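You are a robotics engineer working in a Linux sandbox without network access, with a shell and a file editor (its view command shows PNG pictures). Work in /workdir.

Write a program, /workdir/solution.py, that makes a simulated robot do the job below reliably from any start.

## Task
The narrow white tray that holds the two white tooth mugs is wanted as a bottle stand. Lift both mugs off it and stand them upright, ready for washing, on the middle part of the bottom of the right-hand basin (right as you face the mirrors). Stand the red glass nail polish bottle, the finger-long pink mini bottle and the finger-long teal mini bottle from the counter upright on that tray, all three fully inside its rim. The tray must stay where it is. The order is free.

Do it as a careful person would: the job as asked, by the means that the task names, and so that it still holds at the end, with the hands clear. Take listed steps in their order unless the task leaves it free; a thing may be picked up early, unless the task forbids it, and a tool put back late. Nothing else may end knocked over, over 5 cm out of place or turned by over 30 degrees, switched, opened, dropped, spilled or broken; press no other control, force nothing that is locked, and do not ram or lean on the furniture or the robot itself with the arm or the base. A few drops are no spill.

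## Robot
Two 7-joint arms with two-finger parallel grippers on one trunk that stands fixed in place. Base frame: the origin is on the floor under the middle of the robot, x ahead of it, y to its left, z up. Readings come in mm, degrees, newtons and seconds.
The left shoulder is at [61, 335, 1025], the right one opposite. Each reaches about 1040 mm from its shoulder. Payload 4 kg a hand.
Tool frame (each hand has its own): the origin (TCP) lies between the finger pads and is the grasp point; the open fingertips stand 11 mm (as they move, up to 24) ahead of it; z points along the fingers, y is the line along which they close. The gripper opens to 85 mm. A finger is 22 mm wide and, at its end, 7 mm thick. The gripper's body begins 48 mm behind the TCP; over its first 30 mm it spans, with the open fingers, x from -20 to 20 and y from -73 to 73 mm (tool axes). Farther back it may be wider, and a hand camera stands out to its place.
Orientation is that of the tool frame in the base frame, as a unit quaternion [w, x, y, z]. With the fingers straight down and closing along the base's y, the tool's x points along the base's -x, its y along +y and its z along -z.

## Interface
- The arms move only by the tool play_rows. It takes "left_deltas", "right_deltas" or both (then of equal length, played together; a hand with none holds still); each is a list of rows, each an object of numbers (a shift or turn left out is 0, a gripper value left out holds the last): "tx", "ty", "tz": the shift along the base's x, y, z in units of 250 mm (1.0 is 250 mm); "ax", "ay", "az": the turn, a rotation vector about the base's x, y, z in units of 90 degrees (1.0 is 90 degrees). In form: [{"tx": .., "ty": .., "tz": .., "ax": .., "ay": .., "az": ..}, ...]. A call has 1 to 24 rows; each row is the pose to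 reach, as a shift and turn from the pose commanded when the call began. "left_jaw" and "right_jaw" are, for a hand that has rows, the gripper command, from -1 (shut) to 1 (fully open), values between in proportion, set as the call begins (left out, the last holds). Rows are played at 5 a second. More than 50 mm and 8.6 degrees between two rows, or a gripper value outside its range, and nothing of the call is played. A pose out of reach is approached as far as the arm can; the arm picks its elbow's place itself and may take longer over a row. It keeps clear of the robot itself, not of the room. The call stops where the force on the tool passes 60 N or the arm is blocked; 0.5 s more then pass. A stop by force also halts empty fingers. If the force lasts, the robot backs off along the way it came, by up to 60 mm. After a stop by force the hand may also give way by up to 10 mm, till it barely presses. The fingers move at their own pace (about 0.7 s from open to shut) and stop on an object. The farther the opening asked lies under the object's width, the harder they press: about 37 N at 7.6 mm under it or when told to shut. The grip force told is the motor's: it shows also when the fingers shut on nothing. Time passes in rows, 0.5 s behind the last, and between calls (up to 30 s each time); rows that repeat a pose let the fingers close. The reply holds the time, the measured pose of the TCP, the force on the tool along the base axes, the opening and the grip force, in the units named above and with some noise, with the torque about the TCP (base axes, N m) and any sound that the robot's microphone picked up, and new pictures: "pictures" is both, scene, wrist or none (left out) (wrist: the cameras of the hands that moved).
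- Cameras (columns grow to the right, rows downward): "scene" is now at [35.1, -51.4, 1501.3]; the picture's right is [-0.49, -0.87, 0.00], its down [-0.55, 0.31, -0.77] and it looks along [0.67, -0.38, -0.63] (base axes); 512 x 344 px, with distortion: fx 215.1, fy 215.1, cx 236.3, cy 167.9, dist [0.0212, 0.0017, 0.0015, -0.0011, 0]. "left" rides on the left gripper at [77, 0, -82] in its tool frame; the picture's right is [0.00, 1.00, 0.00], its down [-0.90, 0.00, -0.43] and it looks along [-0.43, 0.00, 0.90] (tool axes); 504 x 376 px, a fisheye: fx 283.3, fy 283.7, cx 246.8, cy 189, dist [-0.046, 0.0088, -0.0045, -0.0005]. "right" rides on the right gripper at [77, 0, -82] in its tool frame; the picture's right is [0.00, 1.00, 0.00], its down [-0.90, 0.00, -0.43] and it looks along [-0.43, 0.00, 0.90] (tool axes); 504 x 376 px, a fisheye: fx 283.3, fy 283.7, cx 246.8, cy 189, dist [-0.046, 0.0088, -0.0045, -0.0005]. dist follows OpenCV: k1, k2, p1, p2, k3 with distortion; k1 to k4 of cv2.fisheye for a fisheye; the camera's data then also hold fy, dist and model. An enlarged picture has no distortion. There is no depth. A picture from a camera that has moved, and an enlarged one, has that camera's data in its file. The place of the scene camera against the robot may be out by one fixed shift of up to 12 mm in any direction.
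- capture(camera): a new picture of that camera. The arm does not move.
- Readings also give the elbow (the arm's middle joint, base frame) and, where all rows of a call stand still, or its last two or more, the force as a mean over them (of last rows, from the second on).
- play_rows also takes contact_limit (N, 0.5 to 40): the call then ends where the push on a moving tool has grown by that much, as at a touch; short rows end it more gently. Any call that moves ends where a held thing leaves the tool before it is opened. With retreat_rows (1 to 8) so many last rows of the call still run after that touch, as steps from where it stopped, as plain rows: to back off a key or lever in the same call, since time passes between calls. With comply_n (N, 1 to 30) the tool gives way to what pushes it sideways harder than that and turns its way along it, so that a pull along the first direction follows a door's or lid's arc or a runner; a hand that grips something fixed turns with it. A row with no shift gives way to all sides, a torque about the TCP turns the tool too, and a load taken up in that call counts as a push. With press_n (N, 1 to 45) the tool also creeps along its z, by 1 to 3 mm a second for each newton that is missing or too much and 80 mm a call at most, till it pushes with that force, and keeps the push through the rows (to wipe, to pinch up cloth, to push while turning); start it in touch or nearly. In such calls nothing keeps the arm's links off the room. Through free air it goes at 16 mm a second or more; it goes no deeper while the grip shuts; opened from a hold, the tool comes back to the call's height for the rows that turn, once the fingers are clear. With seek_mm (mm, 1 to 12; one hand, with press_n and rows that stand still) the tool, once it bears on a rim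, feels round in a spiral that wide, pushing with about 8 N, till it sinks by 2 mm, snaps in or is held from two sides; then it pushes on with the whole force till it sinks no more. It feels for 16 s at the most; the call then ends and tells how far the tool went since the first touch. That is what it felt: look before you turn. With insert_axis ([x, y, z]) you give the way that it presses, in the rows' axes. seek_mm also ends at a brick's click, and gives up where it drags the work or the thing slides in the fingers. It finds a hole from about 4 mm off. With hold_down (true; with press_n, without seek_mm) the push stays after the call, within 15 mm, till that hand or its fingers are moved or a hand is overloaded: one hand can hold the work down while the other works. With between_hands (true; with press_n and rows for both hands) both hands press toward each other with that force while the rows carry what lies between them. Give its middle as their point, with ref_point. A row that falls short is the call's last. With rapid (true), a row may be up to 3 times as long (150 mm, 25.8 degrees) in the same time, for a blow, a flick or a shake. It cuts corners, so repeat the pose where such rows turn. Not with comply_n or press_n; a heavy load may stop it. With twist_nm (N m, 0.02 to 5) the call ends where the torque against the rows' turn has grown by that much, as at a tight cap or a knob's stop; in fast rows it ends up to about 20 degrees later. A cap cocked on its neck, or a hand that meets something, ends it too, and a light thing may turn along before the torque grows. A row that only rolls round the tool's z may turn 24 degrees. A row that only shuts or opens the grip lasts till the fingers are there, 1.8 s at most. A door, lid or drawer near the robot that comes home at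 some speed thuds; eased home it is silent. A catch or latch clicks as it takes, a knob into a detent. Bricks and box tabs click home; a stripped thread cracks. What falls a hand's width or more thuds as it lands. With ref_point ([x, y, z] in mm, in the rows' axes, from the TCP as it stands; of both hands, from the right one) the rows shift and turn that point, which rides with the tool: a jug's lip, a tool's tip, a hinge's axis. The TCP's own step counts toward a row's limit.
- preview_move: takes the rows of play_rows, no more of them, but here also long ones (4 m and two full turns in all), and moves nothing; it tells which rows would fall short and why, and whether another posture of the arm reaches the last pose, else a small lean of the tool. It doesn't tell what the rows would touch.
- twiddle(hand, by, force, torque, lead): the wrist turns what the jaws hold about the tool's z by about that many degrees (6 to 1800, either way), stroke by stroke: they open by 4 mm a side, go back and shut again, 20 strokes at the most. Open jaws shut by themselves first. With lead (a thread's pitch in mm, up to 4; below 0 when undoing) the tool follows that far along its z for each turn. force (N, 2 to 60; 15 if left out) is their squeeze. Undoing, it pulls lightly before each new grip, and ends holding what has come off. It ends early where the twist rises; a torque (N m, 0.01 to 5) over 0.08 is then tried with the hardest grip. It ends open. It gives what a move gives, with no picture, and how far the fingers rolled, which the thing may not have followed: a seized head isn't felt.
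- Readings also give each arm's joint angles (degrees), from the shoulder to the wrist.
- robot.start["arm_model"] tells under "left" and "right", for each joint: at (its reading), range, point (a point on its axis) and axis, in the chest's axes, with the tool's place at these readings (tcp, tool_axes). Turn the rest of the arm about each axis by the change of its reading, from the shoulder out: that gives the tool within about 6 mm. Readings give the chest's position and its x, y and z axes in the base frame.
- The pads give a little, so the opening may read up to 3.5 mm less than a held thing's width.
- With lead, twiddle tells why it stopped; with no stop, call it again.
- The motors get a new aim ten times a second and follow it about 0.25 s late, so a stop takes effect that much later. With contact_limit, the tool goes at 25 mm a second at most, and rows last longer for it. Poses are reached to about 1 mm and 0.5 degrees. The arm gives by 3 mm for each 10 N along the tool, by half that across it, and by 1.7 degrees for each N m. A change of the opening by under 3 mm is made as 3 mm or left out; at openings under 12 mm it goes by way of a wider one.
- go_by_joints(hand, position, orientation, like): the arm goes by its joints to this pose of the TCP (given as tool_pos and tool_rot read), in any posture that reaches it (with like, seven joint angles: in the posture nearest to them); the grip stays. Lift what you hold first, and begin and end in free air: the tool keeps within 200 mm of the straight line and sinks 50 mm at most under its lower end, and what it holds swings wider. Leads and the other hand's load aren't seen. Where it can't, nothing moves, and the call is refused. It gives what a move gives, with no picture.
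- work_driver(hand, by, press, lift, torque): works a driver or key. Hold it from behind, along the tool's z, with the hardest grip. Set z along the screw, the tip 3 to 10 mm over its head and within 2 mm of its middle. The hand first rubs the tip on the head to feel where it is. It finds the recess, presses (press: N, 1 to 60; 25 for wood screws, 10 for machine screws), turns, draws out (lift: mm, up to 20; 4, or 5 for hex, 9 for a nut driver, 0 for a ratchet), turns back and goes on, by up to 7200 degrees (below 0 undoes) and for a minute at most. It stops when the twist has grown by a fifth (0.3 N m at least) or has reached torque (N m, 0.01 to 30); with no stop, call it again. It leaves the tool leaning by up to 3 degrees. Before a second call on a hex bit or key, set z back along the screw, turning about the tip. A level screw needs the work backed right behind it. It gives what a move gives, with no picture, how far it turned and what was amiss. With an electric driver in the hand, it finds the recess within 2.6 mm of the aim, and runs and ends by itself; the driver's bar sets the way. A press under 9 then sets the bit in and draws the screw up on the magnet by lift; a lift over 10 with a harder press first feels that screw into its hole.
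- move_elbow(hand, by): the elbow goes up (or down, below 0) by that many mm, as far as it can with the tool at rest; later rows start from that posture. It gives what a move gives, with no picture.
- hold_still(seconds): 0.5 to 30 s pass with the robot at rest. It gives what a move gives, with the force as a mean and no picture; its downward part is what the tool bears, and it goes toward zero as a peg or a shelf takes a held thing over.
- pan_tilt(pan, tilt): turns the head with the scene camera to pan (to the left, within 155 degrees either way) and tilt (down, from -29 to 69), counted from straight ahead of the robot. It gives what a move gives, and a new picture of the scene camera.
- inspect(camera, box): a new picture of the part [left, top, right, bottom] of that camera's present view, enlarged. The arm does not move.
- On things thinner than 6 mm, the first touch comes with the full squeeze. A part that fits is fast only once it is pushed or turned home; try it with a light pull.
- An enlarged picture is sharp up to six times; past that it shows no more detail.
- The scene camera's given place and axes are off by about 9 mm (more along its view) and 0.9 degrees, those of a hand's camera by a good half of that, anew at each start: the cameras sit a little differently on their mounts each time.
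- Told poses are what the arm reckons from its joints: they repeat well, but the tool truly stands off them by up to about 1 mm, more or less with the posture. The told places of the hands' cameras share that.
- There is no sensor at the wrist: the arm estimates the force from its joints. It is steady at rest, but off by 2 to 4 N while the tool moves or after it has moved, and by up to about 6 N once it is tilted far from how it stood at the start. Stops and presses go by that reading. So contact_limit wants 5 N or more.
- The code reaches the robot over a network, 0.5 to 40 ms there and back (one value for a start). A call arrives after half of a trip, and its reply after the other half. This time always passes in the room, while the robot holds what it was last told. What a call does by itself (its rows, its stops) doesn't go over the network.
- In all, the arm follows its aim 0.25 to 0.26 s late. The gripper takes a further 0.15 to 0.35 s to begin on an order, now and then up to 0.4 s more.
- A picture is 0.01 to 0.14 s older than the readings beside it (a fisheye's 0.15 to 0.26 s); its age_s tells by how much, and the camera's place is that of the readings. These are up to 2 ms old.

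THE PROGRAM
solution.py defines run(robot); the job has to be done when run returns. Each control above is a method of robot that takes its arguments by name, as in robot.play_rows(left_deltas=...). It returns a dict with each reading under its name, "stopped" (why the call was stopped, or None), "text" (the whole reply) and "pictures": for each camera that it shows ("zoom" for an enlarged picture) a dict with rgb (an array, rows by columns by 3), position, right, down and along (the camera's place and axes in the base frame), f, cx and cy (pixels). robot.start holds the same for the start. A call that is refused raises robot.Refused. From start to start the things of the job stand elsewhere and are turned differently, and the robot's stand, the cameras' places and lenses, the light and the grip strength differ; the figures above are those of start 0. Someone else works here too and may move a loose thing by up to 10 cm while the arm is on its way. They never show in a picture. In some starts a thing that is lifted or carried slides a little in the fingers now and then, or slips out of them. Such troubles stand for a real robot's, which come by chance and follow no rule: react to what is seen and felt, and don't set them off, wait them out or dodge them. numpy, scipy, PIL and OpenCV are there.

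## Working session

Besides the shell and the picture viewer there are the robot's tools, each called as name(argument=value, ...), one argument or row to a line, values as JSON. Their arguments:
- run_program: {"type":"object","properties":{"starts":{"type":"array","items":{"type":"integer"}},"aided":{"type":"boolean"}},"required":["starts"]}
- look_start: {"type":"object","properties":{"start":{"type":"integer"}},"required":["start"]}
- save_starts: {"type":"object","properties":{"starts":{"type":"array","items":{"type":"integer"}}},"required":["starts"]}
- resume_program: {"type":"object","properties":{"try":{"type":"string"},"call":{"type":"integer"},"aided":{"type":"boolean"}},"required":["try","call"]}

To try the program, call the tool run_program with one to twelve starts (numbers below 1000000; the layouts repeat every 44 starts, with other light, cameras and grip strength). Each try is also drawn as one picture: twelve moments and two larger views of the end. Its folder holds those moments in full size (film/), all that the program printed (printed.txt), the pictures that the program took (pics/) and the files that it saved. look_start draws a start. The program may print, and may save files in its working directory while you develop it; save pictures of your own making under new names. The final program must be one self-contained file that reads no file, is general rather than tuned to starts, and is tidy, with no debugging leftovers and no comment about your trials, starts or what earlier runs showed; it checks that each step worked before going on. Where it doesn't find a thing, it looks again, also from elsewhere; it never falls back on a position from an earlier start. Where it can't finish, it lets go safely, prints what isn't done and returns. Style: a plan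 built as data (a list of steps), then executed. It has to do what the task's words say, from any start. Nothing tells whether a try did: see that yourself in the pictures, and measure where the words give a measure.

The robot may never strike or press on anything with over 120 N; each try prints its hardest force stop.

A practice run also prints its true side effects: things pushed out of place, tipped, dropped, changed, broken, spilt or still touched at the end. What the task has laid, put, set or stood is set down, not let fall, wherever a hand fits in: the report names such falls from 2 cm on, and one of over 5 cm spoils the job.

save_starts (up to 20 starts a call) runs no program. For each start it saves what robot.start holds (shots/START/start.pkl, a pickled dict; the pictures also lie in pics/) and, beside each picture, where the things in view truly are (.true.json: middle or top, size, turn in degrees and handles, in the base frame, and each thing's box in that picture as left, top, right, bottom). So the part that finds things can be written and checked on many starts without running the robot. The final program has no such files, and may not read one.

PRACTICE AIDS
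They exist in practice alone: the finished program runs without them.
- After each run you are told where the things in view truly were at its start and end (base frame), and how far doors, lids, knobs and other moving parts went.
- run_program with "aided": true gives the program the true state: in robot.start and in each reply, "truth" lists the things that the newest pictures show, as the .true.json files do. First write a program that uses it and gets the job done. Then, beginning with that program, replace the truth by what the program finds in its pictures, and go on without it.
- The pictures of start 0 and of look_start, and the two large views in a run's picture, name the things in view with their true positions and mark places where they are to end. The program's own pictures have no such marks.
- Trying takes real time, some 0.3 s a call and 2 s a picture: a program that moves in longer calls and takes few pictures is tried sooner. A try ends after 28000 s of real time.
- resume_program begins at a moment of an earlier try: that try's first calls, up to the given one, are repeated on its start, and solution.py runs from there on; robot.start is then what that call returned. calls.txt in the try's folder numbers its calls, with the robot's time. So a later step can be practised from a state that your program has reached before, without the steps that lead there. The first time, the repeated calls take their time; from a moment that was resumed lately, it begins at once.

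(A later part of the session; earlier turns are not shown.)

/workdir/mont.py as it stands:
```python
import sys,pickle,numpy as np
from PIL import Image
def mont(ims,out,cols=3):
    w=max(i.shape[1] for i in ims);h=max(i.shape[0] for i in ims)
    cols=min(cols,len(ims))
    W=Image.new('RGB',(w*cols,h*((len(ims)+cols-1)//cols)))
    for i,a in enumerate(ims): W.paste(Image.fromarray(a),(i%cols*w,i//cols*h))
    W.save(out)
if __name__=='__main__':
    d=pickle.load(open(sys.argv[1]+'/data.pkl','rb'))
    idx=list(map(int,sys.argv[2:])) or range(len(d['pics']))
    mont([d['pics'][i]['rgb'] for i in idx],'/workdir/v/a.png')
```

```bash
cd /workdir && cat raw.py swings.py heldtest.py truth.py lay.py lay2.py replay.py showf.py; python raw.py 012_start0 36-41 229-234 | cut -c1-420
```

```text
import sys,pickle,numpy as np
np.set_printoptions(precision=1,suppress=True,linewidth=200)
st,rec=pickle.load(open(sys.argv[1]+'/rec.pkl','rb'))
for a in sys.argv[2:]:
    lo,hi=(list(map(int,a.split('-')))*2)[:2]
    for i in range(lo,hi+1):
        n,k,r=rec[i-1];h=k.get('hand') or ('left' if 'left_deltas' in k else 'right' if 'right_deltas' in k else None) or globals().get('h','right')
        if n in('inspect','capture'): continue
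        rows=k.get(h+'_deltas');arg=''
        if rows: arg=f"{len(rows)} rows to {np.array([rows[-1].get(c,0) for c in('tx','ty','tz')])*250} "+str({x:round(y,2) for x,y in k.items() if 'deltas' not in x})
        if n=='go_by_joints': arg=f"{np.array(k['position'])} {np.array(k['like']).round()}"
        if isinstance(r,str): print(i,n,arg,r);continue
        print(i,n,arg,'->',r['clock'],r[h+'_tool_pos'],'F',r[h+'_ft_force'],'w',r[h+'_gripper_width'],np.array(r[h+'_joint angles']).round().astype(int),(r['stopped'] or '')[:40])
from dev import *
for run in sys.argv[1:]:
    st,rec=pickle.load(open(run+'/rec.pkl','rb'));last=dict(st)
    for i,(n,k,r) in enumerate(rec):
        if n=='go_by_joints':
            h=k['hand'];L=Linkage(h,flat_pose(0,0,0,1025));a=np.array(last[h+'_joint angles']);b=np.array(k['like'])
            e,w,p,t=L.frames(np.linspace(a,b,50));stray=to_rod(p,p[0],p[-1]+.01,0).max();sink=min(p[0,2],p[-1,2])-p[:,2].min()
            flip=[j+1 for j in (1,5) if a[j]*b[j]<0]
            if isinstance(r,str) or flip or r['stopped'] or np.abs(np.array(r[h+'_joint angles'])-b).max()>8:
                print(run[-12:],i+1,h,'REFUSED' if isinstance(r,str) else f"ok {r['clock']-last['clock']:.1f}s",f'stray {stray:.0f} sink {sink:.0f} tilt {polar(-t[...,2]).max():.0f}',flip,a.round().astype(int),b.round().astype(int),'' if isinstance(r,str) else (np.array(r[h+'_joint angles'])-b).round().astype(int),'w',last[h+'_gripper_width'])
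        if not isinstance(r,str): last.update(r)
from dev import *
def held_views(run):
    st,rec=pickle.load(open(run+'/rec.pkl','rb'));last=dict(st);err={}
    for h in('left','right'):
        p=st['pictures'][h];err[h]=camera_error(View(p,tpose(st,h).inverse()@View.told_pose(p)),85.2)[0]
    log=[l for l in open(run+'/log.txt') if ' held ' in l or ' TAKE ' in l];first=None
    for l in log:
        if ' TAKE ' in l: first=None;continue
        i=int(l[1:l.index(']')]);name=next(n for n in SHAPES if n in l)
        if first is None:
            w=l[l.index('was [')+5:];pl=np.array(w[:w.index(']')].split(),float);lean=np.radians(float(w[w.index('lean')+4:].split()[0]))
            first=(pl,lean)
        n,k,r=rec[i-1];h=k['camera'];s=[x[2] for x in rec[:i] if not isinstance(x[2],str) and h+'_tool_pos' in x[2]][-1]
        p=list(r['pictures'].values())[0];v=View(p,tpose(s,h).inverse()@View.told_pose(p)@err[h])
        for b in finger_blocks(s[h+'_gripper_width']): v.hide(b)
        g=min(grips_for(SHAPES[name],flat_pose(0,0)),key=lambda g:np.linalg.norm(g.held.place-first[0]))
        yield i,name,v,g
def ov(v,shape,p,txt):
    im=v.rgb.copy();m=v.free<5000;im[m]=im[m]*0.8+np.array([0,0,40]);im=im.clip(0,255).astype(np.uint8)
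    o=Facing(v,shape,p.place[None],p.turn[None,:,2]).outline();loc=v.local(o[0]);ok=(o[2]*v.sees(v.lens(loc),loc))>0.2
    draw(v,o[0][ok],im=im);cv2.putText(im,txt,(5,20),0,0.6,(255,255,0),2);return im
if __name__=='__main__':
    ims=[];show=list(map(int,sys.argv[2:]))
    for i,name,v,g in held_views(sys.argv[1]):
        t=time.time();f=find_held(v,SHAPES[name],g.held);ax=g.held.turn[:,2];d=f.pose.place-g.held.place
        print(i,name[:5],f'tilt{180-polar(ax):.0f}{"o" if ax[0]>0 else "u"} along {d@ax:.1f} across {d@np.cross([0,1,0],ax):.1f} y {d[1]:.1f} rot',np.degrees(np.cross(ax,f.pose.turn[:,2])).round(1),f'e{f.edges:.2f} c{f.colours:.2f} {time.time()-t:.1f}s')
        if i in show: ims.append(ov(v,SHAPES[name],f.pose,str(i)))
    if ims: mont(ims,'v/a.png',3)
import json,pickle,os
import numpy as np
def things(n):
    T={}
    for c in ['scene','right','left']:
        for t in json.load(open(f'/workdir/shots/{n}/pics/000_{c}.true.json'))['things']:
            p=t.get('centre',t.get('top'))
            T[(t['name'],tuple(p))]=t
    return list(T.values())
def frame(T):
    b=[t for t in T if t['name']=='far basin'][0]
    a=np.radians((b['yaw']+360)%360-180)
    R=np.array([[np.cos(a),-np.sin(a),0],[np.sin(a),np.cos(a),0],[0,0,1]])
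    return np.array([b['top'][0],b['top'][1],0]),R,np.degrees(a)
if __name__=='__main__':
  for n in range(44):
    T=things(n); o,R,a=frame(T)
    s=f'{n:2d} base({o[0]:.0f},{o[1]:.0f},{a:.0f}) '
    for nm in ['mug tray','nail polish','mini body lotion bottle','mini shampoo bottle']:
        for t in T:
            if t['name']==nm and 'centre' in t:
                p=R.T@(np.array(t['centre'])-o)
                s+=f"| {nm[:9]} {p[0]:4.0f},{p[1]:4.0f}"+(f" ax{(t['yaw']+90-a+90)%180-90:4.0f}" if nm=='mug tray' else '')
    print(s)
from dev import *
NAME={'nail polish':'nail polish','mini body lotion bottle':'pink mini bottle','mini shampoo bottle':'teal mini bottle'}
def layout(n):
    room=true_room(n);inv=room.inverse();sc=Scene();mugs=[]
    for t in truth.things(n):
        if 'centre' not in t: continue
        p=inv.apply(t['centre'])
        if t['name'] in NAME: sc.things[NAME[t['name']]]=flat_pose(p[0],p[1],0,COUNTER_Z)
        if t['name']=='tooth mug': mugs.append(flat_pose(p[0],p[1],0,TRAY_FLOOR_Z))
        if t['name']=='mug tray': sc.tray=flat_pose(p[0],p[1],t['yaw']+90-azimuth(room.turn[:,0]),TRAY_FLOOR_Z)
    for k,m in zip(MUGS,mugs): sc.things[k]=m
    for k,p in zip(BOTTLES,[(100,-480),(0,-420),(120,-380)]): sc.things.setdefault(k,flat_pose(*p,0,COUNTER_Z))
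    chest=inv@flat_pose(0,0,0,1025)
    return sc,{s:Linkage(s,chest) for s in('left','right')}
def desc(v):
    z=v.tool.turn[:,2];x=v.tool.turn[:,0]
    return f"{v.side[0].upper()}{'r' if v.grip.surcharge==4 else ' '}t{polar(-z):3.0f}{'u' if x[2]<=0 else 'o'} h{azimuth(z) if polar(-z)>1 else azimuth(-x):5.0f} c{v.cost:4.1f} s{min(e.strain for e in v.entries):3.1f}"
if __name__=='__main__':
    t=time.time();furniture_field();print(time.time()-t);towel_field();print(time.time()-t)
    for n in range(44):
        sc,L=layout(n);t=time.time();out=[]
        for spot in (flat_pose(40,-120,0,BOTTOM_Z),flat_pose(-18,-52,0,BOTTOM_Z)):
            res=[]
            for m in MUGS:
                if sc.things[m].place[2]<900: continue
                g=grips_for(MUG,sc.things[m]);res.append((*best_transfer(Site(L,sc,m,sc.things[m],g,True),Site(L,sc,m,spot,g,False)),m))
            c,a,b,m=min(res,key=lambda r:r[0]);sc=sc.moved(m,spot)
            out.append('NONE' if a is None else desc(a)+' > '+desc(b)[7:])
        print(n,f'{time.time()-t:.1f}s',' | '.join(out))
from lay import *
def show(n):
    sc,L=layout(n);t=time.time();steps=make_plan(L,sc);dt=time.time()-t;out=[]
    for s in steps:
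        if s.action!='leave': continue
        spot=s.target(sc);c,a=transfer(L,sc,s.name,spot);b=Site(L,sc,s.name,spot,[a.grip],False).best(a.side,0)
        if s.name in BOTTLES: out.append(s.name[0]+(f'{s.spot.place[0]:3.0f},{s.spot.place[1]:2.0f}' if s.on_tray else ' rly')+' '+(desc(a)[:6]+f':{a.cost:.0f}>'+desc(b)[7:-7]).replace(' ',''))
        sc=sc.moved(s.name,spot)
    print(n,f'{dt:.0f}s',all(in_place(sc,k) for k in SHAPES),' | '.join(out),flush=True)
if __name__=='__main__':
    for n in map(int,sys.argv[1:]): show(n)
"""python replay.py RUN LAST : re-run the run's own solution on its recorded replies; keeps drawn finds in G['_DRAW']"""
import sys,pickle,os
import numpy as np,cv2
from mont import mont
class End(BaseException): pass
class Fake:
    class Refused(Exception): pass
    def __init__(s,run,last):
        s.start,s.rec=pickle.load(open(run+'/rec.pkl','rb'));s.i=0;s.last=min(last,len(s.rec))
    def __getattr__(s,name):
        def f(**k):
            if s.i>=s.last: raise End()
            n,a,r=s.rec[s.i];s.i+=1
            if n!=name: print('DIVERGED at',s.i,n,name);raise End()
            if isinstance(r,str): raise s.Refused(r)
            return r
        return f
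def replay(run,last=10**6,src=None,echo=False):
    import types
    m=types.ModuleType('sol');sys.modules['sol']=m;G=m.__dict__
    exec(compile(open(src or run+'/solution.py').read(),'sol','exec'),G);G['_ECHO']=True
    if not echo: G['_print']=lambda *a:None
    try: G['run'](Fake(run,last))
    except End: pass
    return G
if __name__=='__main__':
    run=sys.argv[1];G=replay(run,int(sys.argv[2]) if len(sys.argv)>2 else 10**6)
    out=[]
    for i,tag,pic,pose,blind,f in G['_DRAW']:
        d=dict(i=i,tag=tag,pic=pic,pose=(pose.place,pose.turn),blind=blind>0)
        if hasattr(f,'shape'): d.update(name=G['_name'](f.shape),fit=(f.pose.place,f.pose.turn),e=f.edges,c=f.colours)
        else: d.update(name=tag,fit=(f.place,f.turn))
        out.append(d)
    pickle.dump(out,open(run+'/finds.pkl','wb'));print([(d['i'],d['tag'],d['name'][:4]) for d in out])
from dev import *
def overlay(d,fit=None,col=(0,255,0),im=None):
    v=View(d['pic'],Pose(*d['pose']));p=fit or Pose(*d['fit'])
    if im is None:
        im=v.rgb.copy();im[d['blind']]=im[d['blind']]*0.75+np.array([0,0,50]);im=im.clip(0,255).astype(np.uint8)
    if d['tag']=='tray': pts=tray_outline()[0]@p.turn.T+p.place*[1,1,0]
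    elif d['tag']=='basin': pts=p.apply(basin_outline(10)[0])
    else: o=thing_outline(v,SHAPES[d['name']],p.place[None],p.turn[None,:,2]);pts=o[0][o[2]>0]
    draw(v,pts,col,im);cv2.putText(im,f"{d['i']} {d['tag']}",(5,20),0,0.6,(255,255,0),2);return im
if __name__=='__main__':
    F=pickle.load(open(sys.argv[1]+'/finds.pkl','rb'));idx=list(map(int,sys.argv[2:]))
    mont([overlay(d) for d in F if d['i'] in idx],'v/a.png',3)Traceback (most recent call last):
  File "/workdir/raw.py", line 3, in <module>
    st,rec=pickle.load(open(sys.argv[1]+'/rec.pkl','rb'))
                       ~~~~^^^^^^^^^^^^^^^^^^^^^^^^^^^^^
FileNotFoundError: [Errno 2] No such file or directory: '012_start0/rec.pkl'
```

```bash
cd /workdir && export OMP_NUM_THREADS=1 OPENBLAS_NUM_THREADS=1; python raw.py runs/012_start0 36-41 108-111 128-133 229-234 | cut -c1-300; python swings.py runs/012_start0 | cut -c1-250; cat dev.py
```

```text
37 play_rows 1 rows to [-0.3  0.5 -9.8] {'contact_limit': 14} -> 68.8 [678.2, -283.5, 915.2] F [0.7, -0.2, 0.7] w 9.2 [-15  50 -12  61 -22  72 106] 
38 play_rows 7 rows to [  0.6   0.1 -15.7] {'contact_limit': 6} -> 70.7 [678.9, -283.3, 903.3] F [0.9, -1.1, 5.5] w 9.2 [-15  52 -12  61 -22  71 106] 
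39 play_rows 4 rows to [0 0 0] {'right_jaw': -0.48} -> 72.9 [678.9, -283.1, 903.4] F [2.2, -0.4, 1.3] w 22.4 [-15  52 -12  61 -22  71 106] 
40 play_rows 3 rows to [ -2.  -37.   53.5] {} -> 74.0 [676.6, -320.5, 953.0] F [1.9, -0.5, 0.2] w 22.4 [-18  50 -12  55 -21  80 106] 
41 play_rows 3 rows to [ -1.7 -36.3  57.4] {} -> 75.2 [675.4, -357.1, 1010.8] F [1.7, -0.1, -0.2] w 22.4 [-21  49 -12  45 -20  91 104] 
108 play_rows 1 rows to [ 0.4 -0.4 -9.5] {'contact_limit': 14} -> 201.5 [910.2, -53.2, 990.1] F [1.9, -1.3, 0.9] w 29.1 [ 10  61 -34  44  58  37 -44] 
109 play_rows 7 rows to [  0.1  -0.3 -17.4] {'contact_limit': 6} -> 202.9 [909.5, -53.1, 990.2] F [0.9, -1.2, -0.2] w 29.1 [ 10  60 -34  45  58  37 -44] stopped in row 5 (right hand): the force
110 hold_still  -> 204.0 [909.7, -53.1, 990.2] F [0.9, -1.1, -0.5] w 29.1 [ 10  60 -34  44  58  37 -44] 
111 play_rows 1 rows to [-0.1  0.4  7. ] {} -> 204.7 [909.9, -53.4, 996.5] F [0.9, -0.3, -2.3] w 29.1 [ 10  60 -34  43  58  39 -42] 
128 hold_still  -> 232.7 [561.7, -144.6, 985.8] F [3.1, -1.2, 9.0] w 29.1 [  44   44    0   72   46   88 -129] 
130 play_rows 4 rows to [ 88.4   0.7 -16.2] {'contact_limit': 14} -> 237.1 [649.1, -144.6, 963.4] F [0.0, 0.4, -0.3] w 29.1 [  40   55    2   54   46   90 -118] 
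131 play_rows 4 rows to [-87.4   0.   22.4] {} -> 238.4 [561.3, -144.0, 986.2] F [0.7, 0.3, -0.3] w 29.1 [  44   44    0   72   46   88 -128] 
132 go_by_joints [ 636.  -312.5 1050. ] [ -9.  14.  -0. 113. 107. -21. -94.] it found no way there; nothing moved
133 play_rows 2 rows to [-4.2 32.1 -6.6] {} -> 240.2 [558.1, -113.4, 985.8] F [0.0, -2.9, 9.6] w 29.1 [  47   48    0   66   45   92 -128] 
230 play_rows 1 rows to [-1.4  0.6 -7.8] {'contact_limit': 14} -> 445.9 [917.4, -48.4, 994.6] F [0.8, -1.0, -0.9] w 14.4 [ 16  68 -48  27  78  56 -49] 
231 play_rows 7 rows to [ -0.1  -0.5 -15.5] {'contact_limit': 6} -> 447.9 [917.5, -49.8, 984.7] F [0.9, -0.1, 3.8] w 14.4 [ 16  68 -47  30  78  55 -51] 
232 play_rows 4 rows to [0 0 0] {'right_jaw': -0.37} -> 450.0 [917.3, -49.9, 984.8] F [1.0, -0.5, -0.6] w 26.8 [ 16  68 -47  30  78  55 -51] 
233 play_rows 3 rows to [-49.1   0.4  42.3] {} -> 451.9 [868.0, -48.6, 1020.9] F [1.1, -0.5, -1.3] w 26.8 [ 13  59 -45  46  78  55 -60] 
234 play_rows 3 rows to [-49.1  -0.6  48.5] {} -> 453.2 [819.2, -49.0, 1069.3] F [0.7, -1.0, -1.6] w 26.8 [ 11  51 -47  55  78  58 -64] 
s/012_start0 17 right ok 3.5s stray 117 sink 0 tilt 49 [2] [ 59 -21  76 107 -10  39  44] [ 18  35  15  57 -29  58  41] [ 0 -1 -1  1  1 -1  0] w 85.2
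s/012_start0 126 right REFUSED stray 134 sink 0 tilt 57 [6] [  36   23    1   98   62   45 -102] [-27  45 -43  85 153 -42 -95]  w 29.1
s/012_start0 132 right REFUSED stray 119 sink 0 tilt 57 [6] [  44   44    0   72   46   88 -128] [ -9  14   0 113 107 -21 -94]  w 29.1
s/012_start0 195 right ok 8.6s stray 53 sink 0 tilt 57 [] [-99  51 -82  89  20  46  44] [ -52   14 -114  120   78   61 -100] [ 3 -2  8 -1  0 -5  1] w 84.8
s/012_start0 251 right REFUSED stray 100 sink 0 tilt 67 [6] [-16  44 -41  71  -1  62  50] [  7  35 -34  89 -79 -33 -99]  w 30.0
s/012_start0 276 right ok 6.5s stray 64 sink 0 tilt 61 [6] [  1  42 -57  89  96  58 -92] [  6  31   0  89 135 -45 -97] [ 2  0  3  0 -1 -1  1] w 84.8
s/012_start0 302 right ok 3.0s stray 35 sink 0 tilt 57 [2] [  11   32    7   84  137  -51 -102] [   0  -12    0  126  121  -20 -112] [-1  0  0  0  1  0 -1] w 40.8
s/012_start0 317 right ok 8.8s stray 81 sink 0 tilt 64 [2, 6] [   0  -12    0  126  121  -20 -111] [ 12  34 -35  90  84  44 -92] [ 2  1  2 -1  0 -1  0] w 85.2
s/012_start0 320 right ok 5.5s stray 71 sink 0 tilt 63 [6] [ 14  34 -32  89  84  43 -92] [  -6   32  -18   89  148  -40 -106] [ 3  0  5  0 -4 -1  3] w 85.2
s/012_start0 379 right ok 6.6s stray 66 sink 0 tilt 60 [6] [  42   28   38   98   97  -19 -104] [  30   23  -46   93   74   87 -111] [ 2  0  3 -1  0 -1  0] w 85.2
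s/012_start0 413 right ok 5.1s stray 38 sink 0 tilt 59 [6] [ 13  34 -33  89  84  44 -92] [ 11  22   0 104 133 -36 -95] [ 0  0  0  0 -1  0  1] w 85.2
import glob,pickle,sys,time,json
import numpy as np
np.set_printoptions(precision=2,suppress=True,linewidth=170)
exec(''.join(open(f).read() for f in sorted(glob.glob('/workdir/src/[a-y]_*.py'))))
import truth
from mont import mont
def tpose(s,h):
    q=s[h+'_tool_rot'];return Pose(np.array(s[h+'_tool_pos']),Rotation.from_quat([*q[1:],q[0]]).as_matrix())
def start(n): return pickle.load(open(f'/workdir/shots/{n}/start.pkl','rb'))
def true_room(n):
    o,R,a=truth.frame(truth.things(n));return Pose(o,R)
def draw(view,pts,col=(0,255,0),im=None,k=1):
    if im is None: im=cv2.resize(view.rgb.astype(np.uint8),None,fx=k,fy=k,interpolation=cv2.INTER_CUBIC)
    for p in view.project(np.reshape(pts,(-1,3))): cv2.circle(im,(int(round((p[0]+.5)*k-.5)),int(round((p[1]+.5)*k-.5))),1,col,-1)
    return im
def runviews(run,err=None,i0=0):
    d=pickle.load(open(run+'/data.pkl','rb'));room=flat_pose(d['o'][0],d['o'][1],d['yaw'])
    p=d['pics'][i0];h=p['cam']
    if err is None:
        err,q=camera_error(View(p,tpose(p['state'],h).inverse()@View.told_pose(p)),p['state'][h+'_gripper_width']);print('cal',err.place,to_vector(err.turn),q)
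    return [View(p,room.inverse()@View.told_pose(p)@(err if p['cam']==h else flat_pose(0,0))) for p in d['pics']],d,room
```

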